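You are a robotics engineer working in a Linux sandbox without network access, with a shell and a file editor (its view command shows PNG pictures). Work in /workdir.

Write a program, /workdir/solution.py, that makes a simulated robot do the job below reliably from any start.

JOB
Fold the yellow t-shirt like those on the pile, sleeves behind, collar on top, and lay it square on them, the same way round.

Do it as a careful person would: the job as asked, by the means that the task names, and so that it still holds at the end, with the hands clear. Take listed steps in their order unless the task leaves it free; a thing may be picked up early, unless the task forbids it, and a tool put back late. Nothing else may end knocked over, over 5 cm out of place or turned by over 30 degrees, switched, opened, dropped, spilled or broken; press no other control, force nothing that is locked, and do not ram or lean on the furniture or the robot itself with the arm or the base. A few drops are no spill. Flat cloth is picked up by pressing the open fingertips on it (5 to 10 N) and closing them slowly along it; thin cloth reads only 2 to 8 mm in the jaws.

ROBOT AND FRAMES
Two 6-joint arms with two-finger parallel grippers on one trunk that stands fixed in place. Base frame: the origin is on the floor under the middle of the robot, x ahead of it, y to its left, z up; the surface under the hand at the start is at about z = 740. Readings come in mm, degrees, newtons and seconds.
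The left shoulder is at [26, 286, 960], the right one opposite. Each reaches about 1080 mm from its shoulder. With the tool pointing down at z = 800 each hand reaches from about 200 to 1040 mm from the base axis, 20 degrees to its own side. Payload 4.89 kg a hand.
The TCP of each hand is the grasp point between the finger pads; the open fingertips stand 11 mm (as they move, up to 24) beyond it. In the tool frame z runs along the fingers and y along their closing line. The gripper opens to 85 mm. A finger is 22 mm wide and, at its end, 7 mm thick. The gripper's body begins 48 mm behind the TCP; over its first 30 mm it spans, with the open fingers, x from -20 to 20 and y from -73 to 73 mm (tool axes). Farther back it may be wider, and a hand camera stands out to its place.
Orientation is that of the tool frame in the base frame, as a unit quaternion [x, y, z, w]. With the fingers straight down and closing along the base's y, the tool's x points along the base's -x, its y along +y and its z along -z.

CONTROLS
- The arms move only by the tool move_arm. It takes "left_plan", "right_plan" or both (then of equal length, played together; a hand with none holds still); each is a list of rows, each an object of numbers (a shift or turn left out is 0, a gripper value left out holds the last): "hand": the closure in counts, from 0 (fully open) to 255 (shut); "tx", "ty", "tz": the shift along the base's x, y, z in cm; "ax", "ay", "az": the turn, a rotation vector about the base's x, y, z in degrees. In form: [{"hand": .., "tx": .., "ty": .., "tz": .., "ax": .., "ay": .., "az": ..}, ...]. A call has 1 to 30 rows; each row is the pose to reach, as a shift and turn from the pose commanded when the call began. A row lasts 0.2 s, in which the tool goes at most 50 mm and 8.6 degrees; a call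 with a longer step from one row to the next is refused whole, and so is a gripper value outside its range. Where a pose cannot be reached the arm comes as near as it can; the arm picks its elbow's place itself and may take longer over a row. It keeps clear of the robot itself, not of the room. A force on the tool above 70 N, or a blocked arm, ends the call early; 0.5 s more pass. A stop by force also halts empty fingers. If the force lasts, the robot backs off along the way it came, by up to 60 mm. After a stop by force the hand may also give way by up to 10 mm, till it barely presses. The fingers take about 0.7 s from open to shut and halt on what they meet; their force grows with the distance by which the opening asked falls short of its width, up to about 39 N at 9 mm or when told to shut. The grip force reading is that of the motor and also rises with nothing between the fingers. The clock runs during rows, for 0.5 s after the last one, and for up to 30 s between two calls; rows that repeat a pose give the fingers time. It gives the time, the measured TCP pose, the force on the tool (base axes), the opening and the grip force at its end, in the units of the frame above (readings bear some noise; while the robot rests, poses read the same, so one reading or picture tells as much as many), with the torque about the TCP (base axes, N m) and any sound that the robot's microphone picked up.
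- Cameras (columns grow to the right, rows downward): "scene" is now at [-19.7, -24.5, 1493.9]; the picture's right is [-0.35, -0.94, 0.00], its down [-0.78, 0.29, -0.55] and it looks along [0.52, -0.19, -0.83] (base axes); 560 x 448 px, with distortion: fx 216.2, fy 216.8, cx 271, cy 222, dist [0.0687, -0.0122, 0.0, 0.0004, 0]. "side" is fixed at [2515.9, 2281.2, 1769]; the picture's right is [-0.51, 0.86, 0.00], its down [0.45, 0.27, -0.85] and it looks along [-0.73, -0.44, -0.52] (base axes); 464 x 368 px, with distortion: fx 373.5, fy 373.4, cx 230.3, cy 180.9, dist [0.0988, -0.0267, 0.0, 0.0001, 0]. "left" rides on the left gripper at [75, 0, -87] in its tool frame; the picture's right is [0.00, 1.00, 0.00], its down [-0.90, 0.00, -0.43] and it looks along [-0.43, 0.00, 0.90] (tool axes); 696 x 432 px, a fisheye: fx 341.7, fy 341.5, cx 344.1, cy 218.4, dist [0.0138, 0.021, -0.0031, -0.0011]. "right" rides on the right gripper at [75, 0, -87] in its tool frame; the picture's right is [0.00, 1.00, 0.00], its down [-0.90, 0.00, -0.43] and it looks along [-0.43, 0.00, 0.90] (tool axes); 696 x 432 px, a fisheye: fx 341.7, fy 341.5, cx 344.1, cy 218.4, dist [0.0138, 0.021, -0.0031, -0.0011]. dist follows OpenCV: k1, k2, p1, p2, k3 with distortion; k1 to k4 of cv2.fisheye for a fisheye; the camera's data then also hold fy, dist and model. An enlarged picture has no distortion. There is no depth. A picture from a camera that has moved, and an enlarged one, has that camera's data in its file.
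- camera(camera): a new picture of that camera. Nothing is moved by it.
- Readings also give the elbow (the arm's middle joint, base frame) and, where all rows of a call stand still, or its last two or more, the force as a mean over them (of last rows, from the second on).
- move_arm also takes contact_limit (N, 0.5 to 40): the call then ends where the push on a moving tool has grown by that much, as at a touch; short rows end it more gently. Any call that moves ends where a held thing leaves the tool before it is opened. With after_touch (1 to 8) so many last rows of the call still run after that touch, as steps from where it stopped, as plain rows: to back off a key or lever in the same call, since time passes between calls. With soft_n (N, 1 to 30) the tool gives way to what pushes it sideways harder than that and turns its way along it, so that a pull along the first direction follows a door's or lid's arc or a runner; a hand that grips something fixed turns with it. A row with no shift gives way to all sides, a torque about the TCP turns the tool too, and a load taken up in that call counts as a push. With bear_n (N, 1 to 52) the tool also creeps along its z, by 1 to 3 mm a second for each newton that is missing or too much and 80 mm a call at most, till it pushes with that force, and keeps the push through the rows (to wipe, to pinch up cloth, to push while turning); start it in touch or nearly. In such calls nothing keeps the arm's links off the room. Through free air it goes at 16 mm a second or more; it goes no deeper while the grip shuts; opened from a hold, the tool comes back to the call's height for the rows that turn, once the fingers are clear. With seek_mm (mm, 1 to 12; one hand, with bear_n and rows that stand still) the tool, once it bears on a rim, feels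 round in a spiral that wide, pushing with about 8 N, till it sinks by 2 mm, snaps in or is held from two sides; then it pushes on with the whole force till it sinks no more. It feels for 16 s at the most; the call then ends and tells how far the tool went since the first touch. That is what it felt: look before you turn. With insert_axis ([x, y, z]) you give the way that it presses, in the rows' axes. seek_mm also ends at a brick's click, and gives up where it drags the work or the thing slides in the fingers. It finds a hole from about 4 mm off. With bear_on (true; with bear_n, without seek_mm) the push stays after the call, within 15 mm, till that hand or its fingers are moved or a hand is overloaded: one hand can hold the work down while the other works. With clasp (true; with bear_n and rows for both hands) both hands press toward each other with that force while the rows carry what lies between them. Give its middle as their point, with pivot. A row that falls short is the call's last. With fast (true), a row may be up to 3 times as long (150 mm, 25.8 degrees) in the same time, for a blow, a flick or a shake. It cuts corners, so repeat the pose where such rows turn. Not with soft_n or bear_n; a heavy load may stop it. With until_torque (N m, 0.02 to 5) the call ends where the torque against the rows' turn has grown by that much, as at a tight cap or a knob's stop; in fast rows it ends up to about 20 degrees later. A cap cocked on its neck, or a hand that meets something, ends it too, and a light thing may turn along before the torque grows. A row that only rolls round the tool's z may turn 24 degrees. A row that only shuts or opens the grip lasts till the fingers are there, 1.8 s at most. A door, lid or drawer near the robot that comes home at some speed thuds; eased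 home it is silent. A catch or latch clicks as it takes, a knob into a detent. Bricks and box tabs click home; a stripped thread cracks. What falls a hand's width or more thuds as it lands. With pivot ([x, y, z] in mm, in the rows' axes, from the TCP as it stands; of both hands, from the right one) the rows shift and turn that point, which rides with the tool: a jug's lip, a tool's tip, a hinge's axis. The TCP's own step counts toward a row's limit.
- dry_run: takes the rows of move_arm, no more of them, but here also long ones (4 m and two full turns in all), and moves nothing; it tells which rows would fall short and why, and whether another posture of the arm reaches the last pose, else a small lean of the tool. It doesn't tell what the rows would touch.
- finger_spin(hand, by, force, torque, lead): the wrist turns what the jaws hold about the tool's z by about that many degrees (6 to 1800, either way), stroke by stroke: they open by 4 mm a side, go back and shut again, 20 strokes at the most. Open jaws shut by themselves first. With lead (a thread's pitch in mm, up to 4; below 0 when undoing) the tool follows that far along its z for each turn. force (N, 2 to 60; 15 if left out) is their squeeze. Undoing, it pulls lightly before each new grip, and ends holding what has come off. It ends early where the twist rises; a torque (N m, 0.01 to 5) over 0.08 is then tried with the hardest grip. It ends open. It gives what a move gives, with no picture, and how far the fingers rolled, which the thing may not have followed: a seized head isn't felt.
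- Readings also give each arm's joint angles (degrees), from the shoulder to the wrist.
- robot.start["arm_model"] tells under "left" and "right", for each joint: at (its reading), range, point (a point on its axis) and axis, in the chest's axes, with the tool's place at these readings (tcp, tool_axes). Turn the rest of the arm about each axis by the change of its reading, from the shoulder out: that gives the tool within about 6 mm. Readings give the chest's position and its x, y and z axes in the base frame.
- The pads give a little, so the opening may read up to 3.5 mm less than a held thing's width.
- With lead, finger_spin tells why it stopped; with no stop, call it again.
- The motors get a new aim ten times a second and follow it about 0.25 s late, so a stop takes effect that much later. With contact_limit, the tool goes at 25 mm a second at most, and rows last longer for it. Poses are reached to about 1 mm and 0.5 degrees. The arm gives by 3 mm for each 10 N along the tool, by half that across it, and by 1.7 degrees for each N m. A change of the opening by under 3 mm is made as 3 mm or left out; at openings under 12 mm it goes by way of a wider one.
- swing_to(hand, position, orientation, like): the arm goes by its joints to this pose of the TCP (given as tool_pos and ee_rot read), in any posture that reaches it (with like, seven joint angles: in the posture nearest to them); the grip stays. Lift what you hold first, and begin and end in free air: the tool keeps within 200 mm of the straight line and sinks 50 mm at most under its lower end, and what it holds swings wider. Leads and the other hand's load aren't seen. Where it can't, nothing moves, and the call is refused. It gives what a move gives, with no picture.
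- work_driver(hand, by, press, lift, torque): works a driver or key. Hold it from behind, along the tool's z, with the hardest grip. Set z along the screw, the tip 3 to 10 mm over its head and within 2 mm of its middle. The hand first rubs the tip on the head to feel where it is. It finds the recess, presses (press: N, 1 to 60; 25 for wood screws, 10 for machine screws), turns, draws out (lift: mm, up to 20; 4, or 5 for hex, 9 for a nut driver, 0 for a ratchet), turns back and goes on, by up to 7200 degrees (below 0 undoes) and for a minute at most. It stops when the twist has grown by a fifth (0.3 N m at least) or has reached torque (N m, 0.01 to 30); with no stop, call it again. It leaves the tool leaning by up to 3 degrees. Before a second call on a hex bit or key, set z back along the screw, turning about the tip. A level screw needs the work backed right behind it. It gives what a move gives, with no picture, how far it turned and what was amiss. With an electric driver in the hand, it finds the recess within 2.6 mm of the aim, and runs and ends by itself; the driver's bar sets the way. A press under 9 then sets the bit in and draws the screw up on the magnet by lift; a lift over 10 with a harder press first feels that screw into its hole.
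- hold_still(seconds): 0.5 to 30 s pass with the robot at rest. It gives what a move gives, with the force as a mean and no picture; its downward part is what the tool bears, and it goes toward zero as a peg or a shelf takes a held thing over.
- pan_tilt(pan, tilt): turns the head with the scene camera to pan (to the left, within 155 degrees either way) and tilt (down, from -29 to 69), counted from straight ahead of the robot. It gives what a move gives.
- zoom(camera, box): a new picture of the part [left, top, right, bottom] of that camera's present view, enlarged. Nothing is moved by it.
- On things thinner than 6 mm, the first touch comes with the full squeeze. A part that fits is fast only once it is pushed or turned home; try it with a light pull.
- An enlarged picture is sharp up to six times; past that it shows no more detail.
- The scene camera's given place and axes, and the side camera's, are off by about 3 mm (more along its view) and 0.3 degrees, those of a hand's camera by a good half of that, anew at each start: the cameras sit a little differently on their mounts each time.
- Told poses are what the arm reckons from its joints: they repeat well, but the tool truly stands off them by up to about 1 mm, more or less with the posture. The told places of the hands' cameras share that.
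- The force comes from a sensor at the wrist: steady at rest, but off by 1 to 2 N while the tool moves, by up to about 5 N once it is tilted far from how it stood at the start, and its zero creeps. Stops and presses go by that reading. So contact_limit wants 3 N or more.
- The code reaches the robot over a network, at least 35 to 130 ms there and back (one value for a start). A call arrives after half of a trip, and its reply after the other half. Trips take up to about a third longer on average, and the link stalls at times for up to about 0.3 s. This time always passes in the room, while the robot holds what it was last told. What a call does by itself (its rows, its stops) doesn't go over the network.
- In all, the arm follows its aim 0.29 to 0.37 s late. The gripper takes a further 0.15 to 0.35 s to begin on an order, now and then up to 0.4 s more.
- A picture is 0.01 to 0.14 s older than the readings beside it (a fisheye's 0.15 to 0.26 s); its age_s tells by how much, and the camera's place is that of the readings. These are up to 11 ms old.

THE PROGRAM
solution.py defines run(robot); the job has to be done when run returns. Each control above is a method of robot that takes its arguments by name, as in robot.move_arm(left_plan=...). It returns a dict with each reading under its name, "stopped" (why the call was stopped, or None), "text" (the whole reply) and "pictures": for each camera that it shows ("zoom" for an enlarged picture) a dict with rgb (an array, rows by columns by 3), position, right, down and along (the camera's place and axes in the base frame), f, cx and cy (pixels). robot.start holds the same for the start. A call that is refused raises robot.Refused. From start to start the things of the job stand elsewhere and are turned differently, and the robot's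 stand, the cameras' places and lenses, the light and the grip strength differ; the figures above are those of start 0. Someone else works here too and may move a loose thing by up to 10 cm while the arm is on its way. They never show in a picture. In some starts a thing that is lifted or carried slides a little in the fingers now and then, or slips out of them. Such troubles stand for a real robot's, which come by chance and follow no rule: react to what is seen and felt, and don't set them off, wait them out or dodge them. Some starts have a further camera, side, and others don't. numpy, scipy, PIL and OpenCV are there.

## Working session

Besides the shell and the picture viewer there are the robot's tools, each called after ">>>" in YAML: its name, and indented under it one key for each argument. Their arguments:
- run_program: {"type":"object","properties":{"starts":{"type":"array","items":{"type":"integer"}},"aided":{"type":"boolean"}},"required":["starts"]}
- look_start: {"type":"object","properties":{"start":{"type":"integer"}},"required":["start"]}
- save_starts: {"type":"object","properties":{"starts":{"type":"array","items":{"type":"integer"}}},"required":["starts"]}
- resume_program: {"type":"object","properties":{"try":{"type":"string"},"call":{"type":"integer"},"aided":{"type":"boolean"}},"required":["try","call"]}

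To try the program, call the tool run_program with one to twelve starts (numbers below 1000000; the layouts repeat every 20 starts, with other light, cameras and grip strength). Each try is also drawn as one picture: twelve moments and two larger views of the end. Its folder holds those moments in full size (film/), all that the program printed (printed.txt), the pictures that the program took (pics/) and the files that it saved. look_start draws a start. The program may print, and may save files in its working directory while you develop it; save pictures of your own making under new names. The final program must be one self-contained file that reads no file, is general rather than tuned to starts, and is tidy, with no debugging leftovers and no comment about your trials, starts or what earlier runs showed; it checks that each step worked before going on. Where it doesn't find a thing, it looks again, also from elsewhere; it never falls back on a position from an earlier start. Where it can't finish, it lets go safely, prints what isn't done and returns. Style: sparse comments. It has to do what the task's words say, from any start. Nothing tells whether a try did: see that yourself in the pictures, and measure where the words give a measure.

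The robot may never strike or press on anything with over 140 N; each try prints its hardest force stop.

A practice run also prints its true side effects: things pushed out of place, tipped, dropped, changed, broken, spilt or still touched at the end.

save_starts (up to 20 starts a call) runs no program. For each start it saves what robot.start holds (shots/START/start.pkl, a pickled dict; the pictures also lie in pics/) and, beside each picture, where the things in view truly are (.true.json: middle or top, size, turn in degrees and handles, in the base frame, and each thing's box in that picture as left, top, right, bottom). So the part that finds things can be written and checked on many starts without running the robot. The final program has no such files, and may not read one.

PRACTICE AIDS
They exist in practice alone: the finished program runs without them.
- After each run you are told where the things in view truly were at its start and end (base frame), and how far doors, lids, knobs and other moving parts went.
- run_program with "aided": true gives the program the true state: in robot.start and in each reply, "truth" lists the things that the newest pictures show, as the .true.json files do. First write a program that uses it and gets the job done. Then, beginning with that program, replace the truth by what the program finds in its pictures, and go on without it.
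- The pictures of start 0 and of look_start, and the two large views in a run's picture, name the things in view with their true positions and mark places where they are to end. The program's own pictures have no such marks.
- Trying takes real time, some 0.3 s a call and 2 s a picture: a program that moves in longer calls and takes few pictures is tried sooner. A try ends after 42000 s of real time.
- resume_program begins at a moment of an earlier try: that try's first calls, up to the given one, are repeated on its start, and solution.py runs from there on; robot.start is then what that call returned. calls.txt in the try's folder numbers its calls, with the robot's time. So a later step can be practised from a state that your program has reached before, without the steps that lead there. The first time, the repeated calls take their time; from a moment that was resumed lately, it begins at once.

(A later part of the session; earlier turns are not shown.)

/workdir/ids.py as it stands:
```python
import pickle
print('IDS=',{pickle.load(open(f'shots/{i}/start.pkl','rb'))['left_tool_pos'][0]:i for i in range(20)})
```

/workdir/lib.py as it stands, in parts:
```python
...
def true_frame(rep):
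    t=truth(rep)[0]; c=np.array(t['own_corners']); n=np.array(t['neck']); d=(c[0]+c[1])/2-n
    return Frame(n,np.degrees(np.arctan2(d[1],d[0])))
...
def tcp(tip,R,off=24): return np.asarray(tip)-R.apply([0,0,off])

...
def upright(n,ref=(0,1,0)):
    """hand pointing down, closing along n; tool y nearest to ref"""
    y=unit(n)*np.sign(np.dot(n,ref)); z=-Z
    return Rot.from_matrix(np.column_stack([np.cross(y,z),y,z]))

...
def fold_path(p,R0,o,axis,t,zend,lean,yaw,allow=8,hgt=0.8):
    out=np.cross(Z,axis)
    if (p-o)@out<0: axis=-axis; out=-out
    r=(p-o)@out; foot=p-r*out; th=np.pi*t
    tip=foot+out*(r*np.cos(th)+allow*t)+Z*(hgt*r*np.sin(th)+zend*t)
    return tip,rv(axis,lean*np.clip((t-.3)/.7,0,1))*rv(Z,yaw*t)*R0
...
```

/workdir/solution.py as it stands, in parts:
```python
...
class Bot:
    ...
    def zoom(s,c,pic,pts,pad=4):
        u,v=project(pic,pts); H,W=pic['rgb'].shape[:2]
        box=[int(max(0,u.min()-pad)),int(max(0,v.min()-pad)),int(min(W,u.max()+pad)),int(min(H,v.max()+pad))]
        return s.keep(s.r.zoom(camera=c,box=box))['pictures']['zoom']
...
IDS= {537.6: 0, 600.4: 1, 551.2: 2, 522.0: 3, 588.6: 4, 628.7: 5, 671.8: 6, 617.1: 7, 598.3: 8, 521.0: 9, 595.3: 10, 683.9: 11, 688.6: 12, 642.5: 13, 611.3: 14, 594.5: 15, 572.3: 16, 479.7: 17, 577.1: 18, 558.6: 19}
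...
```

View /workdir/v/a.png

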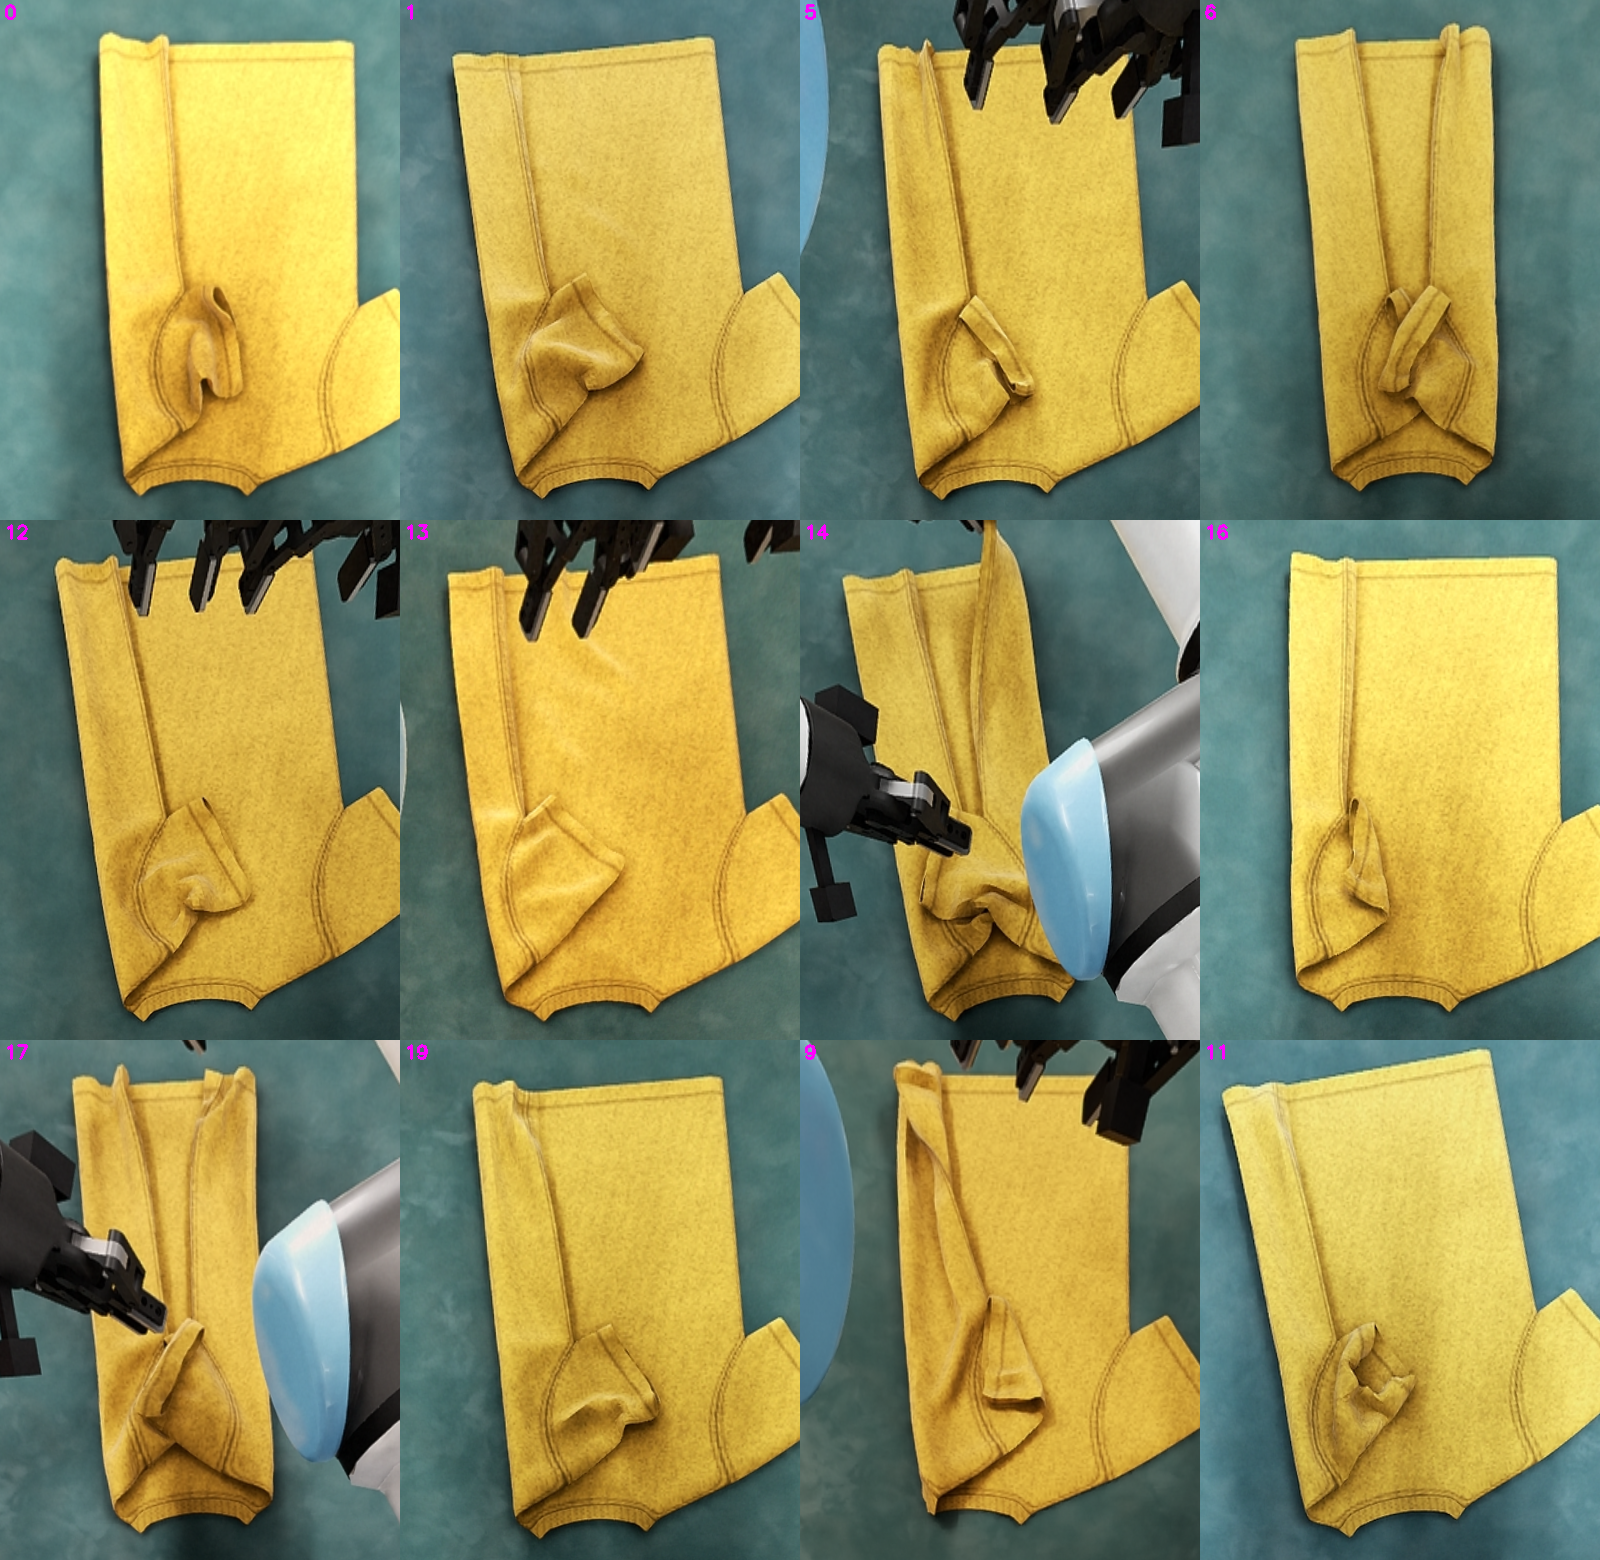

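```bash
cd /workdir; cat > arm.py <<'E'
import numpy as np,pickle
from scipy.spatial.transform import Rotation as Rot
M=pickle.load(open('shots/0/start.pkl','rb'))['arm_model']
J=[0,1,3,4,5,6]; CH=np.array([0,0,960.])
def rod(a,t):
    K=np.array([[0,-a[2],a[1]],[a[2],0,-a[0]],[-a[1],a[0],0]]); return np.eye(3)+np.sin(t)*K+(1-np.cos(t))*K@K
class Arm:
    def __init__(s,h):
        m=M[h]; s.h=h; s.q0=np.radians(np.array(m['at'])[J]); s.P=np.array(m['point'])[J]+CH; s.A=np.array(m['axis'])[J]
        s.A/=np.linalg.norm(s.A,axis=1)[:,None]
        s.tcp=np.array(m['tcp'])+CH; s.R=Rot.from_matrix(np.array(m['tool_axes']).T).as_matrix(); s.rng=np.radians(np.array(m['range'])[J])
    def fk(s,q):
        R=np.eye(3);t=np.zeros(3);P=[];A=[]
        for i in range(6):
            P.append(R@s.P[i]+t);A.append(R@s.A[i]); Q=rod(s.A[i],q[i]-s.q0[i])
            t=t+R@(s.P[i]-Q@s.P[i]);R=R@Q
        return R@s.tcp+t,R@s.R,np.array(P),np.array(A)
    def ik(s,p,R,q):
        q=q.copy()
        for _ in range(40):
            t,Rt,P,A=s.fk(q); e=np.r_[p-t,300*Rot.from_matrix(R@Rt.T).as_rotvec()]
            if np.linalg.norm(e)<.2: break
            Jm=np.vstack([np.cross(A,t-P).T,300*A.T]); d=np.linalg.solve(Jm.T@Jm+100*np.eye(6),Jm.T@e)
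            q=np.clip(q+d*min(1,.3/abs(d).max()),s.rng[:,0],s.rng[:,1])
        return q,np.linalg.norm(e)
    def caps(s,q):
        t,R,P,A=s.fk(q); u=lambda v:v/np.linalg.norm(v)
        n=u(P[4]-P[3]); z=R[:,2]; w=u(P[5]-P[4])
        e2=P[2]+n*131
        return {'sh':(P[0],P[1],62),'upper':(P[1],e2,58),'elbow':(e2+n*20,P[2],60),'fore':(P[2],P[3],44),'w1':(P[3],P[4]+n*20,44),
          'w2':(P[4]-w*20,P[5],44),'w3':(P[5]-z*20,t-z*90,44),'grip':(t-z*60+R[:,1]*45,t-z*60-R[:,1]*45,22),'fing':(t-z*50,t+z*12,18),'cam':(t-z*110+R[:,0]*40,t-z*97+R[:,0]*80,22)}
def seg(a,b,c,d):
    s=np.linspace(0,1,15)[:,None]; P=a+(b-a)*s; v=d-c; k=np.clip((P-c)@v/(v@v),0,1)
    return np.linalg.norm(P-c-k[:,None]*v,axis=1).min()
ARM={h:Arm(h) for h in('left','right')}
def gap(ql,qr):
    A,B=ARM['left'].caps(ql),ARM['right'].caps(qr)
    return min((seg(*a[:2],*b[:2])-a[2]-b[2],i,j) for i,a in A.items() for j,b in B.items())
def trace(paths,q=None):
    q=q or {h:ARM[h].q0 for h in ARM}; out=[]; q=dict(q)
    for i in range(max(len(p) for p in paths.values())):
        err=0
        for h,p in paths.items():
            p=p[min(i,len(p)-1)]; q[h],e=ARM[h].ik(np.asarray(p[0],float),p[1].as_matrix(),q[h]); err=max(err,e)
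        out.append((*gap(q['left'],q['right']),err,min(np.degrees(q[h][2]) for h in q)))
    return out,q
E
python3 - <<'E'
from lib import *
from arm import *
import json
for i in [0,1,5,6,12,13,14,16,17,19,9,11]:
    F=true_frame({'truth':json.load(open(f'shots/{i}/pics/000_scene.true.json'))['things']})
    s=''
    for sg,(ha,hb) in ((1,('left','right')),(-1,('right','left'))):
        nA=sg*F.v; nB=0.48*F.u+0.877*sg*F.v
        P={}
        for h,e,n,yaw in ((ha,F(415,sg*166,2),nA,0),(hb,F(123,sg*239,2),nB,sg*57)):
            P[h]=[]
            for t in np.linspace(0,1,9):
                tip,R=fold_path(e-28*n,upright(n),F(0,sg*92,2),F.u,t,13,45,yaw); P[h].append((tcp(tip,R),R))
            P[h].append((P[h][-1][0]-sg*F.v*45+Z*110,R))
        o,q=trace(P); s+=' | '+' '.join(f'{x[0]:.0f}' for x in o)+f' {o[-2][1:3]} e{max(x[3] for x in o):.0f}'
    print(i,s)
E
grep -h -A1 "^SHORT" runs/006_start{1,13,16,11}/printed.txt | head -0; for i in 0 1 5 6 12 13 14 16 17 19 9 11; do echo $i $(grep -m1 -B1 "^laid" runs/006_start$i/printed.txt | head -1 | cut -c1-60) $(grep -m1 -B1 "^out" runs/006_start$i/printed.txt | head -1 | cut -c1-60); done
```

```text
0  | 129 108 100 114 124 131 131 115 110 154 ('w2', 'fing') e787 | 71 66 52 56 89 111 120 131 142 147 ('w3', 'w1') e0
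1  | 99 77 69 85 118 128 110 111 103 152 ('w2', 'fing') e856 | 82 60 38 37 56 92 119 130 141 86 ('w3', 'w1') e18
5  | 107 91 87 103 118 125 134 147 162 116 ('w1', 'w3') e136 | 94 81 71 75 102 119 128 139 152 95 ('w3', 'w1') e118
6  | 98 84 83 111 117 124 135 148 162 166 ('w1', 'w3') e0 | 91 88 83 104 114 122 131 143 157 160 ('w3', 'w1') e0
12  | 129 114 108 118 123 130 141 155 129 141 ('w1', 'w3') e781 | 74 75 60 66 88 112 121 132 144 148 ('w3', 'w1') e0
13  | 108 89 85 103 125 122 118 118 102 169 ('w1', 'fing') e832 | 69 70 50 47 64 99 115 125 137 141 ('w3', 'w1') e0
14  | 102 86 82 102 118 125 135 148 162 119 ('w1', 'w3') e86 | 79 55 39 44 73 109 126 112 102 155 ('w3', 'w1') e678
16  | 56 34 27 45 84 101 100 87 75 137 ('w2', 'fing') e865 | 69 44 28 30 57 94 125 109 98 155 ('w3', 'w1') e679
17  | 95 76 68 85 111 121 129 141 155 150 ('w1', 'w3') e0 | 98 75 59 68 99 122 131 121 98 126 ('w3', 'w1') e818
19  | 112 98 96 115 120 126 137 150 165 127 ('w1', 'w3') e66 | 86 81 71 87 111 118 127 138 152 156 ('w3', 'w1') e0
9  | 84 61 46 55 86 122 130 104 79 121 ('w1', 'grip') e815 | 58 36 21 27 57 94 101 96 71 114 ('grip', 'w1') e849
11  | 133 120 116 121 124 132 144 158 128 144 ('w1', 'w3') e775 | 66 70 55 55 75 110 118 130 141 145 ('w3', 'w1') e0
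0 SHORT {'left': 32.3, 'right': 78.4} None | , tilt: [0.0, 55 SHORT {'left': 71.1, 'right': 70.9} None | , tilt: [0.0, 55
1 SHORT {'left': 42.3, 'right': 98.7} None | , tilt: [0.1, 55 SHORT {'left': 78.8, 'right': 90.0} None | , tilt: [0.1, 55
5 closed t 8.6 | l [742.3, 150.7, 765.8] F[-1.2, 1.9, 8.4] w4. laid t 13.5 | l [747.9, 60.6, 768.6] F[0.0, -0.2, 0.7] w3.6
6 closed t 8.1 | l [691.2, 152.1, 766.8] F[0.7, 1.7, 6.3] w4.6 laid t 12.2 | l [696.2, 81.1, 769.1] F[-0.2, -2.0, -3.2] w4.
12 SHORT {'left': 5.2, 'right': 3.6} None | , tilt: [0.0, 54.9 SHORT {'left': 67.0, 'right': 66.3} None | , tilt: [0.0, 54
13 SHORT {'left': 51.4, 'right': 110.1} None | , tilt: [0.0, 5 SHORT {'left': 87.5, 'right': 100.9} None | , tilt: [0.0, 5
14 SHORT {'left': 4.3, 'right': 4.3} None | , tilt: [0.0, 54.9 laid t 13.7 | l [768.9, 124.3, 767.8] F[-0.8, 0.4, 0.2] w4.0
16 SHORT {'left': 50.4, 'right': 116.0} None | , tilt: [0.0, 5 SHORT {'left': 88.7, 'right': 105.3} None | , tilt: [0.0, 5
17 SHORT {'left': 3.3, 'right': 4.4} None | , tilt: [0.1, 55.0 laid t 12.2 | l [766.8, 120.4, 768.8] F[-2.7, -0.1, 0.9] w3.
19 closed t 8.2 | l [714.0, 140.8, 765.9] F[0.0, 1.5, 6.4] w2.4 laid t 12.3 | l [720.9, 37.2, 768.8] F[-0.9, 0.2, -0.1] w2.4
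9 SHORT {'left': 36.7, 'right': 62.7} None | , tilt: [-0.1, 5 SHORT {'left': 70.4, 'right': 60.9} None | , tilt: [-0.1, 5
11 SHORT {'left': 9.5, 'right': 18.0} None | , tilt: [-0.1, 55 SHORT {'left': 65.2, 'right': 66.4} None | , tilt: [-0.1, 5
```

```bash
cd /workdir; cat > core.py <<'E'
import cv2
import numpy as np
from scipy.spatial import cKDTree
from scipy.spatial.transform import Rotation as Rot

HANDS = ("left", "right")
TABLE = 740.0
TIP = 24.0  # fingertips beyond the TCP, jaws nearly shut
Z = np.array([0.0, 0.0, 1.0])
DOWN = Rot.from_quat([0, 1, 0, 0])
PARK = {"left": np.array([600.0, 330.0, 1010.0]), "right": np.array([600.0, -330.0, 1010.0])}


class Trouble(Exception):
    pass


# ---------------------------------------------------------------- geometry

def unit(v):
    return np.asarray(v, float) / np.linalg.norm(v)


def turn(axis, degrees):
    return Rot.from_rotvec(unit(axis) * degrees, degrees=True)


def heading(v):
    return np.degrees(np.arctan2(v[1], v[0]))


def upright(closing, like):
    """Fingers down, closing along `closing`, the tool's y on the side of `like`."""
    y = unit(closing) * np.sign(np.dot(closing, like))
    return Rot.from_matrix(np.column_stack([np.cross(y, -Z), y, -Z]))


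def pose(tip, rot, width):
    return np.asarray(tip, float) - rot.apply([0, 0, TIP]), rot, width


class Frame:
    """Axes on the table: u at `angle` from the base's x, v to the left of it."""

    def __init__(self, origin, angle):
        self.origin = np.array([origin[0], origin[1], TABLE])
        self.angle = angle
        self.u = turn(Z, angle).apply([1, 0, 0])
        self.v = np.cross(Z, self.u)

    def at(self, u, v, height=0.0):
        return self.origin + u * self.u + v * self.v + height * Z

    def local(self, points):
        return (np.asarray(points)[..., :2] - self.origin[:2]) @ np.array([self.u[:2], self.v[:2]]).T

    def world(self, uv):
        return self.origin[:2] + np.asarray(uv) @ np.array([self.u[:2], self.v[:2]])


# ---------------------------------------------------------------- pictures

def project(pic, points):
    d = np.asarray(points, float) - pic["position"]
    x, y, z = d @ pic["right"], d @ pic["down"], d @ pic["along"]
    k = pic.get("dist")
    if pic.get("model") == "fisheye":
        r = np.hypot(x, y) + 1e-9
        t = np.arctan2(r, z)
        g = t * (1 + k[0] * t**2 + k[1] * t**4 + k[2] * t**6 + k[3] * t**8) / r
        a, b, seen = x * g, y * g, t < 1.05
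    else:
        a, b = x / np.maximum(z, 1), y / np.maximum(z, 1)
        r2 = a * a + b * b
        seen = (z > 1) & (r2 < 3.2)
        if k is not None and len(k) == 5:
            g = 1 + k[0] * r2 + k[1] * r2**2 + k[4] * r2**3
            a, b = (a * g + 2 * k[2] * a * b + k[3] * (r2 + 2 * a * a),
                    b * g + 2 * k[3] * a * b + k[2] * (r2 + 2 * b * b))
    return (np.where(seen, pic["cx"] + pic["f"] * a, -1e4),
            np.where(seen, pic["cy"] + pic.get("fy", pic["f"]) * b, -1e4))


class Plan:
    """A picture redrawn as seen from above on the level z, at 1 mm a pixel."""

    def __init__(self, pic, z, low, high):
        self.low = np.floor(low[:2])
        x, y = np.meshgrid(np.arange(self.low[0], high[0]), np.arange(self.low[1], high[1]))
        col, row = project(pic, np.stack([x, y, np.full_like(x, z)], -1))
        self.rgb = cv2.remap(cv2.GaussianBlur(np.ascontiguousarray(pic["rgb"]), (0, 0), 0.7),
                             col.astype(np.float32), row.astype(np.float32), cv2.INTER_LINEAR)

    def colour(self, name):
        r, g, b = cv2.split(self.rgb.astype(np.float32))
        if name == "yellow":
            return (r > 45) & (b < 0.62 * r) & (g > 0.52 * r) & (g < 1.06 * r)
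        return (r > 45) & (g < 0.68 * r) & (b < 0.68 * r) & (g < 1.45 * b + 8)

    def outline(self, name, least):
        mask = cv2.morphologyEx(self.colour(name).astype(np.uint8), cv2.MORPH_OPEN, np.ones((3, 3)))
        mask = cv2.morphologyEx(mask, cv2.MORPH_CLOSE, np.ones((5, 5)))
        found = cv2.findContours(mask, cv2.RETR_EXTERNAL, cv2.CHAIN_APPROX_NONE)[0]
        best = max(found, key=cv2.contourArea, default=None)
        if best is None or cv2.contourArea(best) < least:
            return None
        return best[:, 0] + self.low


def area(outline):
    return cv2.contourArea(outline.astype(np.float32))


def centroid(outline):
    m = cv2.moments(outline.astype(np.float32))
    return np.array([m["m10"], m["m01"]]) / m["m00"]


def fit_line(along, across):
    """across = slope * along + offset, with stray points left out."""
    keep = np.ones(len(along), bool)
    for _ in range(4):
        slope, offset = np.polyfit(along[keep], across[keep], 1)
        miss = np.abs(across - slope * along - offset)
        keep = miss < max(1.5, 2.5 * np.median(miss))
    return slope, offset


def register(model, outline, frame):
    """Moves `frame` so that its points `model` lie on the outline; also gives the share that fits."""
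    tree = cKDTree(outline)
    for reach in np.geomspace(80, 5, 40):
        dist, near = tree.query(frame.world(model))
        use = dist < max(reach, np.percentile(dist, 40))
        a, b = model[use], outline[near[use]]
        h = (a - a.mean(0)).T @ (b - b.mean(0))
        angle = np.degrees(np.arctan2(h[0, 1] - h[1, 0], h[0, 0] + h[1, 1]))
        frame = Frame(b.mean(0) - Frame((0, 0), angle).world(a.mean(0)), angle)
    return frame, np.mean(tree.query(frame.world(model))[0] < 5)


class Shirt:
    """The shape of the shirt lying open: u runs from the collar's tips to the hem."""

    def __init__(self, outline):
        middle, tree = centroid(outline), cKDTree(outline)

        def lopsided(angle):
            f = Frame(middle, angle)
            return np.mean(tree.query(f.world(f.local(outline[::4]) * [1, -1]))[0])

        angle = min(np.arange(-90, 90, 2.0), key=lopsided)
        angle = min(angle + np.arange(-2, 2, 0.1), key=lopsided)
        self.lopsided = lopsided(angle)
        uv = Frame(middle, angle).local(outline)
        if uv[np.argmax(np.abs(uv[:, 1])), 0] > 0:
            angle, uv = angle + 180, -uv
        self.frame = Frame(Frame(middle, angle).at(uv[:, 0].min(), 0), angle)
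        self.edge = uv = self.frame.local(outline)
        u, v = uv[:, 0], np.abs(uv[:, 1])
        self.length = np.percentile(u, 90)
        self.half = np.median(v[(u > 0.6 * self.length) & (u < 0.9 * self.length)])
        self.area = area(outline)
        corners = []
        for side in (1, -1):
            sleeve = uv[side * uv[:, 1] > self.half + 15] * [1, side]
            if len(sleeve) < 20:
                raise Trouble("the sleeves aren't spread out")
            corners.append([sleeve[np.argmax(sleeve @ [-0.25, 1])], sleeve[np.argmax(sleeve @ [1, 0.25])]])
        self.cuff = np.mean(corners, 0)


# ---------------------------------------------------------------- arms

class Arms:
    """Plays paths of (TCP position, orientation, opening) and keeps the last readings."""

    def __init__(self, robot):
        self.robot = robot
        self.state = robot.start

    def note(self, reply):
        if "left_tool_pos" in reply:
            self.state = reply
        return reply

    def pos(self, hand):
        return np.array(self.state[hand + "_tool_pos"], float)

    def rot(self, hand):
        return Rot.from_quat(self.state[hand + "_ee_rot"])

    def tip(self, hand):
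        return self.pos(hand) + self.rot(hand).apply([0, 0, TIP])

    def width(self, hand):
        return self.state[hand + "_grip_width"]

    def rows(self, hand, path):
        rows = []
        for p, r, width in path:
            shift = (p - self.pos(hand)) / 10
            spin = (r * self.rot(hand).inv()).as_rotvec(degrees=True)
            row = dict(zip(("tx", "ty", "tz", "ax", "ay", "az"), np.r_[shift, spin].round(3).tolist()))
            if width is not None:
                row["hand"] = counts(width)
            rows.append(row)
        return rows

    def divide(self, paths, step):
        at = {h: (self.pos(h), self.rot(h)) for h in paths}
        fine = {h: [] for h in paths}
        for i in range(max(map(len, paths.values()))):
            goal = {h: path[min(i, len(path) - 1)] for h, path in paths.items()}
            spin = {h: (goal[h][1] * at[h][1].inv()).as_rotvec(degrees=True) for h in paths}
            n = int(np.ceil(max(max(np.linalg.norm(goal[h][0] - at[h][0]) / step,
                                    np.linalg.norm(spin[h]) / 8.2, 1) for h in paths)))
            for h in paths:
                fine[h] += [(at[h][0] + (goal[h][0] - at[h][0]) * k / n,
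                             Rot.from_rotvec(spin[h] * k / n, degrees=True) * at[h][1], goal[h][2])
                            for k in range(1, n + 1)]
            at = goal
        return fine

    def reaches(self, paths):
        reply = self.robot.dry_run(**{h + "_plan": self.rows(h, path) for h, path in paths.items()})
        return "every row is in reach" in reply["text"]

    def play(self, paths, step=46):
        fine = self.divide(paths, step)
        for i in range(0, max(map(len, fine.values())), 30):
            part = {h: path[i:i + 30] for h, path in fine.items()}
            reply = self.note(self.robot.move_arm(**{h + "_plan": self.rows(h, p) for h, p in part.items()}))
            short = max(np.linalg.norm(self.pos(h) - p[-1][0]) for h, p in part.items())
            if reply["stopped"] or short > 15:
                raise Trouble(f"a move ended {short:.0f} mm short ({reply['stopped']})")

    def bear(self, rows, force):
        self.note(self.robot.move_arm(**{h + "_plan": r for h, r in rows.items()}, bear_n=force))

    def picture(self, camera):
        return self.note(self.robot.camera(camera=camera))["pictures"][camera]


def counts(width):
    return int(round(np.clip(255 * (1 - width / 85), 0, 255)))
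E
cat > dev.py <<'E'

import pickle as _pk
_k=[0]
def log(*a):
    with open('log.txt','a') as f: print(*a,file=f)
def dump(tag,pic):
    _k[0]+=1; n=f'{_k[0]:02d}_{tag}'
    _pk.dump(pic,open(n+'.pkl','wb')); cv2.imwrite(n+'.png',pic['rgb'][...,::-1])
def show(A,tag):
    L=A.state
    log(tag,'t',L['clock'],*[f"| {h[0]} {L[h+'_tool_pos']} F{L[h+'_force']} w{L[h+'_grip_width']} g{L[h+'_gripper_force']}" for h in HANDS])
    for t in L.get('truth',[]):
        if 'yellow' in t['name']: log('   T',t['centre'],t['own_corners'],t['neck'],t['top_z'])
E
python3 ids.py >> dev.py
python3 - <<'E'
from core import *
import pickle,json
for i in range(20):
    pic=pickle.load(open(f'shots/{i}/start.pkl','rb'))['pictures']['scene']
    T=json.load(open(f'shots/{i}/pics/000_scene.true.json'))['things']; t=[x for x in T if 'yellow' in x['name']][0]
    o=Plan(pic,743,(150,-650),(1050,650)).outline('yellow',20000); s=Shirt(o)
    c=np.array(t['own_corners']); p=[x for x in T if 'folded' in x['name']][0]
    r=Plan(pic,778,(150,-650),(1050,750)).outline('red',10000)
    print(i,round(s.lopsided,1),round(s.frame.angle-heading((c[0]+c[1])/2-t['neck']),1),s.frame.local(t['neck']).round(),round(s.length),round(s.half),s.cuff.round().tolist(),round(s.area),'pile',(centroid(r)-p['centre'][:2]).round(),'gap',cKDTree(r).query(s.frame.at(*s.cuff.mean(0))[:2])[0].round())
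E
```

```text
Traceback (most recent call last):
  File "<stdin>", line 9, in <module>
AttributeError: 'float' object has no attribute 'round'
```

```bash
cd /workdir; cat > t1.py <<'E'
from core import *
import pickle,json
for i in range(20):
    pic=pickle.load(open(f'shots/{i}/start.pkl','rb'))['pictures']['scene']
    T=json.load(open(f'shots/{i}/pics/000_scene.true.json'))['things']; t=[x for x in T if 'yellow' in x['name']][0]
    o=Plan(pic,743,(150,-650),(1050,650)).outline('yellow',20000); s=Shirt(o)
    c=np.array(t['own_corners']); p=[x for x in T if 'folded' in x['name']][0]
    r=Plan(pic,778,(150,-650),(1050,750)).outline('red',10000)
    print(i,round(s.lopsided,1),round(s.frame.angle-heading((c[0]+c[1])/2-t['neck']),1),s.frame.local(t['neck']).round(),round(s.length),round(s.half),s.cuff.round().tolist(),round(s.area),'pile',(centroid(r)-p['centre'][:2]).round(),'gap',round(cKDTree(r).query(s.frame.at(*s.cuff.mean(0))[:2])[0]))
E
python3 t1.py
```

```text
0 0.7 -0.3 [14.  1.] 454 167 [[112.0, 257.0], [201.0, 203.0]] 162675 pile [-6. -4.] gap 124
1 0.8 -0.2 [15. -2.] 453 166 [[109.0, 256.0], [200.0, 207.0]] 161310 pile [-8. -3.] gap 126
2 0.7 0.3 [16.  3.] 454 167 [[111.0, 257.0], [201.0, 204.0]] 162266 pile [-13.  -6.] gap 73
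3 0.7 0.1 [21.  2.] 453 167 [[112.0, 258.0], [202.0, 205.0]] 162037 pile [-17.  -6.] gap 58
4 1.0 -0.3 [19. -6.] 451 165 [[112.0, 256.0], [200.0, 204.0]] 159934 pile [-13.  -1.] gap 47
5 0.6 -0.1 [16. -2.] 452 166 [[110.0, 257.0], [199.0, 204.0]] 161420 pile [-14.  -5.] gap 116
6 0.7 -0.1 [15.  3.] 453 166 [[112.0, 257.0], [202.0, 202.0]] 161121 pile [-9. -9.] gap 109
7 0.7 0.2 [15. -4.] 452 165 [[114.0, 258.0], [201.0, 205.0]] 160872 pile [-12.   3.] gap 65
8 0.6 0.1 [17. -4.] 450 165 [[111.0, 257.0], [201.0, 202.0]] 159728 pile [-15.  -3.] gap 40
9 0.6 0.0 [12. -3.] 460 169 [[114.0, 260.0], [205.0, 205.0]] 167026 pile [-6. -1.] gap 72
10 0.7 -0.3 [12. -1.] 453 165 [[113.0, 259.0], [200.0, 206.0]] 161087 pile [-5. -5.] gap 46
11 0.7 0.4 [5. 3.] 453 165 [[110.0, 257.0], [199.0, 205.0]] 160751 pile [-3. -3.] gap 117
12 0.7 0.1 [15. -1.] 460 169 [[112.0, 260.0], [206.0, 206.0]] 167564 pile [-6.  2.] gap 114
13 0.8 -0.1 [18.  2.] 463 170 [[113.0, 259.0], [205.0, 207.0]] 168528 pile [-8. -5.] gap 108
14 0.8 -0.1 [16.  1.] 451 165 [[110.0, 255.0], [199.0, 204.0]] 160334 pile [-12. -10.] gap 108
15 0.8 0.0 [12. -1.] 456 167 [[113.0, 259.0], [203.0, 205.0]] 164264 pile [-6. -1.] gap 63
16 0.7 0.2 [11. -0.] 452 165 [[111.0, 256.0], [199.0, 205.0]] 160425 pile [-10.  -2.] gap 97
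17 0.7 0.2 [13. -9.] 454 166 [[111.0, 256.0], [202.0, 203.0]] 162386 pile [-12.   3.] gap 109
18 0.9 0.0 [13. -2.] 460 169 [[113.0, 261.0], [205.0, 206.0]] 167592 pile [-8. -2.] gap 23
19 0.6 -0.1 [15. -3.] 451 166 [[110.0, 256.0], [200.0, 205.0]] 160604 pile [-10.  -3.] gap 126
```

```bash
cd /workdir; cat > job.py <<'E'

# ---------------------------------------------------------------- the job

class Grip:
    """A pinch at `edge`: the inner finger `bite` inside it, the outer one on the table."""

    def __init__(self, edge, normal, like, bite=28, gap=12, thick=2):
        self.edge, self.normal = np.array(edge, float), unit(normal)
        self.bite, self.width, self.thick = bite, bite + gap, thick
        self.rot = upright(normal, like)

    @property
    def held(self):
        return self.edge - self.bite * self.normal

    def above(self, height):
        return pose(self.held + self.normal * self.width / 2 + Z * height, self.rot, self.width)


class Job:
    def __init__(self, robot):
        self.robot, self.arms = robot, Arms(robot)
        self.head = None
        self.head_shift = np.zeros(3)

    def park(self, hands=HANDS):
        self.arms.play({h: [(PARK[h], DOWN, None)] for h in hands})

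    def view(self, low, high, z):
        box = np.array([[x, y, z] for x in (low[0], high[0]) for y in (low[1], high[1])])
        col, row = project(self.head, box)
        rows, cols = self.head["rgb"].shape[:2]
        box = np.clip([col.min(), row.min(), col.max(), row.max()], 0, [cols, rows, cols, rows])
        pic = dict(self.robot.zoom(camera="scene", box=[int(b) for b in box])["pictures"]["zoom"])
        pic["position"] = pic["position"] + self.head_shift
        dump("view", pic)
        return Plan(pic, z, low, high)

    def shirt_outline(self, height=3):
        self.head = self.arms.picture("scene")
        rough = Plan(self.head, TABLE + height, (120, -650), (1050, 650)).outline("yellow", 15000)
        return self.view(rough.min(0) - 35, rough.max(0) + 35, TABLE + height).outline("yellow", 15000)

    def hand_view(self, hand, z, low, high):
        pic = dict(self.arms.picture(hand))
        dump(hand, pic)
        pic["rgb"] = pic["rgb"].copy()
        pic["rgb"][int(pic["cy"]) + 28:] = 0
        return Plan(pic, z, low, high)

    def calibrate(self, outline):
        shirt = Shirt(outline)
        f = shirt.frame
        hand = "left" if f.origin[1] > -20 else "right"
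        self.arms.play({hand: [(f.at(125, 0, 400), upright(f.v, [0, 1, 0]), None)]})
        plan = self.hand_view(hand, TABLE + 3, outline.min(0) - 40, outline.max(0) + 40)
        seen = plan.outline("yellow", 15000)
        blind = cv2.dilate((plan.rgb.max(2) == 0).astype(np.uint8), np.ones((15, 15)))
        cell = (seen - plan.low).astype(int)
        seen = seen[blind[cell[:, 1], cell[:, 0]] == 0]
        scale, shift, tree = 1.0, np.zeros(2), cKDTree(outline)
        for _ in range(80):
            near = outline[tree.query((seen - shift) / scale)[1]]
            a, b = near - near.mean(0), seen - seen.mean(0)
            scale = np.sum(a * b) / np.sum(a * a)
            shift = seen.mean(0) - scale * near.mean(0)
        eye = self.head["position"]
        self.head_shift = np.r_[eye[:2] * scale + shift, TABLE + (eye[2] - TABLE) * scale] - eye
        log("cal", scale, self.head_shift)
        self.park([hand])
        return outline * scale + shift

    def edge_offset(self, hand, grip):
        plan = self.hand_view(hand, TABLE + grip.thick, grip.edge - 70, grip.edge + 70)
        mask = plan.colour("yellow")
        toward_camera = grip.rot.apply([1, 0, 0])
        steps = np.arange(-25, 26)
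        found = []
        for side in range(-6, 13, 2):
            cell = np.rint((grip.edge + side * toward_camera + np.outer(steps, grip.normal))[:, :2] - plan.low).astype(int)
            on = mask[cell[:, 1], cell[:, 0]]
            if on[:4].all() and not on[-4:].any():
                found.append(steps[on].max())
        return np.median(found) if len(found) > 4 else None

    def pinch(self, grips):
        arms = self.arms
        arms.play({h: [g.above(130), g.above(60)] for h, g in grips.items()})
        for h, g in grips.items():
            off = self.edge_offset(h, g)
            log("offset", h, off)
            if off is None:
                raise Trouble("edge not found")
            g.edge += off * g.normal
        arms.play({h: [g.above(z + g.thick) for z in (35, 12, 3)] for h, g in grips.items()})
        arms.bear({h: [{"tz": 0.0}] * 3 for h in grips}, 7)
        show(arms, "press")
        rows = {}
        for h, g in grips.items():
            rows[h] = []
            for w in [*np.linspace(g.width, 13, 5)[1:], 0, 0, 0]:
                shift = -g.normal * (g.width - max(w, 4)) / 20
                rows[h].append({"hand": counts(w), "tx": shift[0], "ty": shift[1]})
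        arms.bear(rows, 7)
        show(arms, "closed")
        for h in grips:
            dump("closed_" + h, arms.picture(h))
        if min(arms.width(h) for h in grips) < 0.8:
            raise Trouble("a pinch came up empty")

    def fold_path(self, grip, line, out, allow, height, lean, yaw, soft, n):
        reach = (grip.held - line) @ out
        foot = grip.held - reach * out
        axis = np.cross(out, Z)
        path = []
        for t in np.linspace(0, 1, n + 1)[1:]:
            s = 1 - 2 * t
            rise = reach * (np.hypot(1, soft) - np.hypot(s, soft)) + height * min(1, 4 * t)
            tip = foot + out * (reach * s + allow * t) + Z * rise
            rot = turn(axis, lean * np.clip((t - 0.3) / 0.7, 0, 1)) * turn(Z, yaw * t) * grip.rot
            path.append(pose(tip, rot, 0))
        return path

    def release(self, away, width=16):
        arms = self.arms
        paths = {}
        for h, d in away.items():
            p, r = arms.pos(h), arms.rot(h)
            paths[h] = [(p + Z * 2, r, width)] * 2 + [(p + d * s + Z * z, r, width) for s, z in ((6, 4), (14, 8), (22, 20), (28, 55), (28, 100))]
        arms.play(paths)

    def fold_side(self, f, side):
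        shirt = self.shirt
        hem_hand, cuff_hand = HANDS[::side]
        out = side * f.v
        along = unit(shirt.cuff[1] - shirt.cuff[0])
        normal = -along[1] * f.u + along[0] * out
        u, v = shirt.cuff[0] + P["s"] * (shirt.cuff[1] - shirt.cuff[0])
        grips = {hem_hand: Grip(f.at(shirt.length - 30, side * shirt.half), out, f.v),
                 cuff_hand: Grip(f.at(u, side * v), normal, f.v)}
        self.pinch(grips)
        line = f.at(0, side * 92)
        paths = {hem_hand: self.fold_path(grips[hem_hand], line, out, 20, 13, P["hemlean"], 0, P["soft"], 14),
                 cuff_hand: self.fold_path(grips[cuff_hand], line, out, 22, P["zend"] + (6 if side > 0 else 0), P["lean"], side * P["yaw"], P["soft"], 14)}
        if not self.arms.reaches(paths):
            raise Trouble("fold out of reach")
        self.arms.play(paths)
        show(self.arms, "laid")
        for h in grips:
            dump("laid_" + h, self.arms.picture(h))
        self.release({hem_hand: -out * 0.6, cuff_hand: -out})
        self.park()
        show(self.arms, "end")

    def strip_frame(self, outline, f, share=(0.12, 0.9)):
        """Frame on the middle line between the two long edges; also length and width."""
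        for _ in range(2):
            u, v = f.local(outline).T
            mid = (u > u.min() + share[0] * np.ptp(u)) & (u < u.min() + share[1] * np.ptp(u))
            left, right = (fit_line(u[k], v[k]) for k in (mid & (v > v.mean()), mid & (v < v.mean())))
            slope, offset = np.mean([left, right], 0)
            f = Frame(f.at(u.min(), offset + slope * u.min()), f.angle + np.degrees(np.arctan(slope)))
        u, v = f.local(outline).T
        width = np.subtract(left, right)
        length = np.median(u[(np.abs(v) < 50) & (u > u.mean())])
        return f, length, (width[1], width[1] + width[0] * length)

    def fold_across(self, f, length):
        mode = P["cross"]
        out = f.u if mode[0] == "h" else -f.u
        if mode == "h1":
            hand = "left" if f.at(length, 0)[1] > 0 else "right"
            spots = {hand: (length, 0, 28, 2)}
        elif mode == "h2":
            spots = {"left": (length, 64, 32, 6), "right": (length, -64, 32, 6)}
        elif mode == "c1":
            spots = {"left": (16, 0, 28, 2)}
        else:
            spots = {"left": (15, 72, 32, 5), "right": (15, -72, 32, 5)}
        grips = {h: Grip(f.at(u, v), out, f.u * (1 if h == "left" else -1) * (1 if len(spots) == 2 else -1), bite, 12, thick) for h, (u, v, bite, thick) in spots.items()}
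        if len(spots) == 2:
            for h, g in grips.items():
                g.rot = turn(f.u, -9 if h == "left" else 9) * g.rot
        self.pinch(grips)
        line = f.at(232, 0)
        paths = {h: self.fold_path(g, line, out, 22, 20, P["crosslean"] if mode[0] == "h" else 10, 0, P["soft"], 20) for h, g in grips.items()}
        if not self.arms.reaches(paths):
            raise Trouble("fold out of reach")
        self.arms.play({h: p[:12] for h, p in paths.items()})
        self.view(f.at(-100, 0) - 200, f.at(length, 0) + 200, TABLE)
        self.arms.play({h: p[12:] for h, p in paths.items()})
        show(self.arms, "laid")
        self.release({h: -out for h in grips})
        self.park()
        show(self.arms, "end")

    def carry(self, f, length, pile):
        arms = self.arms
        far = P["carry"] == "far"
        fold_held = far == (P["cross"][0] == "h")
        out = f.u if far else -f.u
        grip = Grip(f.at(length if far else (0 if fold_held else 15), 0), out, -f.u, P["bite"], 14, 9)
        self.pinch({"left": grip})
        hang = length - grip.bite - (0 if fold_held else 15)
        way = -pile.u if fold_held else pile.u
        rot = turn(Z, pile.angle - f.angle) * grip.rot
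        end = pile.at(0, 0) + way * (114 - grip.bite - (0 if fold_held else 15))
        top = 42
        path = [pose(grip.held - out * hang * t * 0.9 + Z * (hang * t + 25 * min(1, 3 * t)), grip.rot, 0) for t in np.linspace(0, 1, 9)[1:]]
        path.append(pose(grip.held - out * hang * 0.9 + Z * (hang + top + 45), grip.rot, 0))
        arms.play({"left": path})
        show(arms, "hang")
        self.view(f.at(0, 0) - 200, f.at(length, 0) + 400, TABLE)
        start = end - way * (hang - 12)
        arms.play({"left": [pose(start + Z * (hang + top + 45), rot, 0)]}, 30)
        show(arms, "over")
        self.view(pile.at(0, 0) - 200, pile.at(0, 0) + 400, TABLE)
        axis = np.cross(Z, way)
        path = []
        for t in np.linspace(0, 1, 15):
            path.append(pose(start + (end - start) * t + Z * (top + 22 + (hang - 12) * (1 - t)), turn(axis, (P["droplean"] if fold_held else 20) * t) * rot, 0))
        if not arms.reaches({"left": path}):
            raise Trouble("lay out of reach")
        arms.play({"left": path[:7]})
        self.view(pile.at(0, 0) - 200, pile.at(0, 0) + 300, TABLE)
        arms.play({"left": path[7:]})
        show(arms, "laid")
        dump("laid", arms.picture("left"))
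        self.release({"left": way}, 24)

    def work(self):
        self.robot.pan_tilt(pan=0, tilt=52)
        self.park()
        self.shirt = shirt = Shirt(self.calibrate(self.shirt_outline()))
        show(self.arms, "start")
        t = [x for x in self.robot.start["truth"] if "yellow" in x["name"]][0]
        log("shirt", shirt.length, shirt.half, shirt.cuff.round().tolist(), shirt.frame.local(np.array([t["neck"], *t["own_corners"][:2]])).round(1).tolist())
        self.fold_side(shirt.frame, -1)
        outline = self.shirt_outline()
        f, share = register(shirt.edge[shirt.edge[:, 1] > -60][::3], outline, shirt.frame)
        u, v = f.local(outline).T
        log("after 1", share, f.origin - shirt.frame.origin, f.angle - shirt.frame.angle, [round(v[np.abs(u - k) < 3].min()) for k in (40, 140, 240, 340, 430)])
        self.fold_side(f, 1)
        outline = self.shirt_outline(5)
        g, share = register(shirt.edge[np.abs(shirt.edge[:, 1]) < 60][::3], outline, f)
        u, v = g.local(outline).T
        log("after 2", share, g.origin - f.origin, g.angle - f.angle, [(round(v[np.abs(u - k) < 3].min()), round(v[np.abs(u - k) < 3].max())) for k in (40, 140, 240, 340, 430)])
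        f, length, width = self.strip_frame(outline, f)
        log("strip", f.origin, f.angle, length, width)
        self.fold_across(f, length)
        outline = self.shirt_outline(12)
        f, length, width = self.strip_frame(outline, f, (0.2, 0.85))
        log("bundle", f.origin, f.angle, length, width)
        t = [x for x in self.robot.start["truth"] if "folded" in x["name"]][0]
        pile = Frame(t["centre"], t["yaw"] + 90)
        self.carry(f, length, pile)
        self.arms.play({"left": [(pile.at(20, 0, 260), upright(pile.v, [0, 1, 0]), 85)]})
        dump("top", self.arms.picture("left"))
        self.park(["left"])
        self.view(pile.at(0, 0) - 170, pile.at(0, 0) + 170, TABLE + 50)
        show(self.arms, "final")


def run(robot):
    P.update(VAR[IDS[robot.start["left_tool_pos"][0]]])
    log(P)
    try:
        Job(robot).work()
    except Trouble as e:
        print("trouble:", e)
E
cat > var.py <<'E'
P=dict(s=0.5,yaw=30,lean=40,hemlean=0,zend=13,soft=0.35,cross='h2',crosslean=35,carry='far',bite=38,droplean=45)
VAR={0:dict(cross='h2',carry='far'),
1:dict(cross='h1',carry='far',yaw=0),
5:dict(cross='h2',carry='near',yaw=57),
6:dict(cross='c2',carry='near',s=0.62),
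12:dict(cross='c2',carry='far',zend=25),
13:dict(cross='c1',carry='near',lean=15),
14:dict(cross='c1',carry='far',soft=0.6),
16:dict(cross='h1',carry='near',s=0.4,yaw=0),
17:dict(cross='h2',carry='far',bite=30,s=0.4),
19:dict(cross='h1',carry='far',bite=46,soft=0.15,hemlean=20),
9:dict(cross='h2',carry='far',droplean=65,lean=55),
11:dict(cross='h1',carry='far',bite=30,s=0.62,yaw=0,zend=25)}
E
cat > fake.py <<'E'
"""offline stand-in: kinematics only, checks reach and arm-to-arm gaps of the planned paths"""
import json,sys,numpy as np
from arm import *
E
cat core.py dev.py var.py job.py > solution.py
cat > t2.py <<'E'
import solution as S, json, numpy as np
from solution import *
from arm import trace,ARM
S.log=lambda *a:None; S.dump=lambda *a:None; S.show=lambda *a:None
class FA(Arms):
    def __init__(s):
        s.state={}; s.q=None; s.rep=[]
        for h in HANDS: s.state.update({h+'_tool_pos':PARK[h],h+'_ee_rot':[0,1,0,0],h+'_grip_width':4})
        _,s.q=trace({h:[(PARK[h],DOWN)] for h in HANDS})
    def play(s,paths,step=46):
        fine=s.divide(paths,step); o,s.q=trace(fine,s.q)
        s.rep.append((round(min(x[0] for x in o)),round(max(x[3] for x in o)),round(min(x[4] for x in o))))
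        for h,p in fine.items(): s.state[h+'_tool_pos']=p[-1][0]; s.state[h+'_ee_rot']=p[-1][1].as_quat()
    def reaches(s,p): return True
    def bear(s,*a): pass
    def picture(s,c): return None
import pickle
sh=Shirt(Plan(pickle.load(open('shots/0/start.pkl','rb'))['pictures']['scene'],743,(150,-650),(1050,650)).outline('yellow',20000))
P0=dict(P)
for i in VAR:
    P.update(P0);P.update(VAR[i])
    T=json.load(open(f'shots/{i}/pics/000_scene.true.json'))['things']; t=[x for x in T if 'yellow' in x['name']][0]; p=[x for x in T if 'folded' in x['name']][0]
    c=np.array(t['own_corners']); f=Frame(t['neck'],heading((c[0]+c[1])/2-t['neck'])); f=Frame(f.at(-17,0),f.angle)
    j=Job.__new__(Job); j.arms=FA(); j.shirt=sh; j.edge_offset=lambda *a:0; j.view=lambda *a:0
    out=[]
    for fn in (lambda:j.fold_side(f,-1),lambda:j.fold_side(f,1),lambda:j.fold_across(f,454),lambda:j.carry(f if P['cross'][0]=='h' else Frame(f.at(228,0),f.angle),232,Frame(p['centre'],p['yaw']+90))):
        j.arms.rep=[]; fn(); r=np.array(j.arms.rep); out.append(f'gap{r[:,0].min()}@{r[:,0].argmin()} err{r[:,1].max()}@{r[:,1].argmax()} el{r[:,2].min()}')
    print(i,P['cross'],P['carry'],' | '.join(out))
E
python3 t2.py
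```

```text
0 h2 far gap51@0 err0@0 el24 | gap80@0 err0@0 el46 | gap74@4 err65@4 el52 | gap76@0 err71@6 el75
1 h1 far gap53@0 err0@0 el22 | gap76@0 err0@0 el36 | gap256@2 err0@0 el43 | gap96@0 err408@6 el72
5 h2 near gap61@0 err0@0 el63 | gap77@0 err0@0 el69 | gap76@0 err0@0 el63 | gap171@2 err0@0 el84
6 c2 near gap58@0 err0@0 el73 | gap69@0 err0@0 el74 | gap92@0 err0@0 el69 | gap199@2 err264@6 el56
12 c2 far gap54@0 err0@0 el46 | gap85@0 err0@0 el61 | gap92@0 err0@0 el60 | gap100@2 err0@0 el44
13 c1 near gap56@0 err218@0 el2 | gap85@0 err0@0 el30 | gap37@2 err419@4 el2 | gap56@0 err983@3 el2
14 c1 far gap52@0 err0@0 el45 | gap84@0 err0@0 el63 | gap221@2 err0@0 el51 | gap215@2 err0@0 el57
16 h1 near gap44@0 err0@0 el37 | gap37@0 err0@0 el22 | gap221@2 err0@0 el23 | gap112@2 err0@0 el58
17 h2 far gap66@0 err0@0 el49 | gap75@0 err0@0 el55 | gap76@0 err0@0 el51 | gap182@6 err165@6 el93
19 h1 far gap62@0 err0@0 el60 | gap78@0 err0@0 el58 | gap156@2 err0@0 el60 | gap132@5 err154@5 el97
9 h2 far gap47@0 err0@0 el36 | gap60@0 err0@0 el43 | gap76@0 err0@0 el35 | gap177@2 err52@6 el76
11 h1 far gap44@0 err0@0 el43 | gap82@0 err0@0 el62 | gap221@2 err0@0 el53 | gap124@0 err411@6 el84
```

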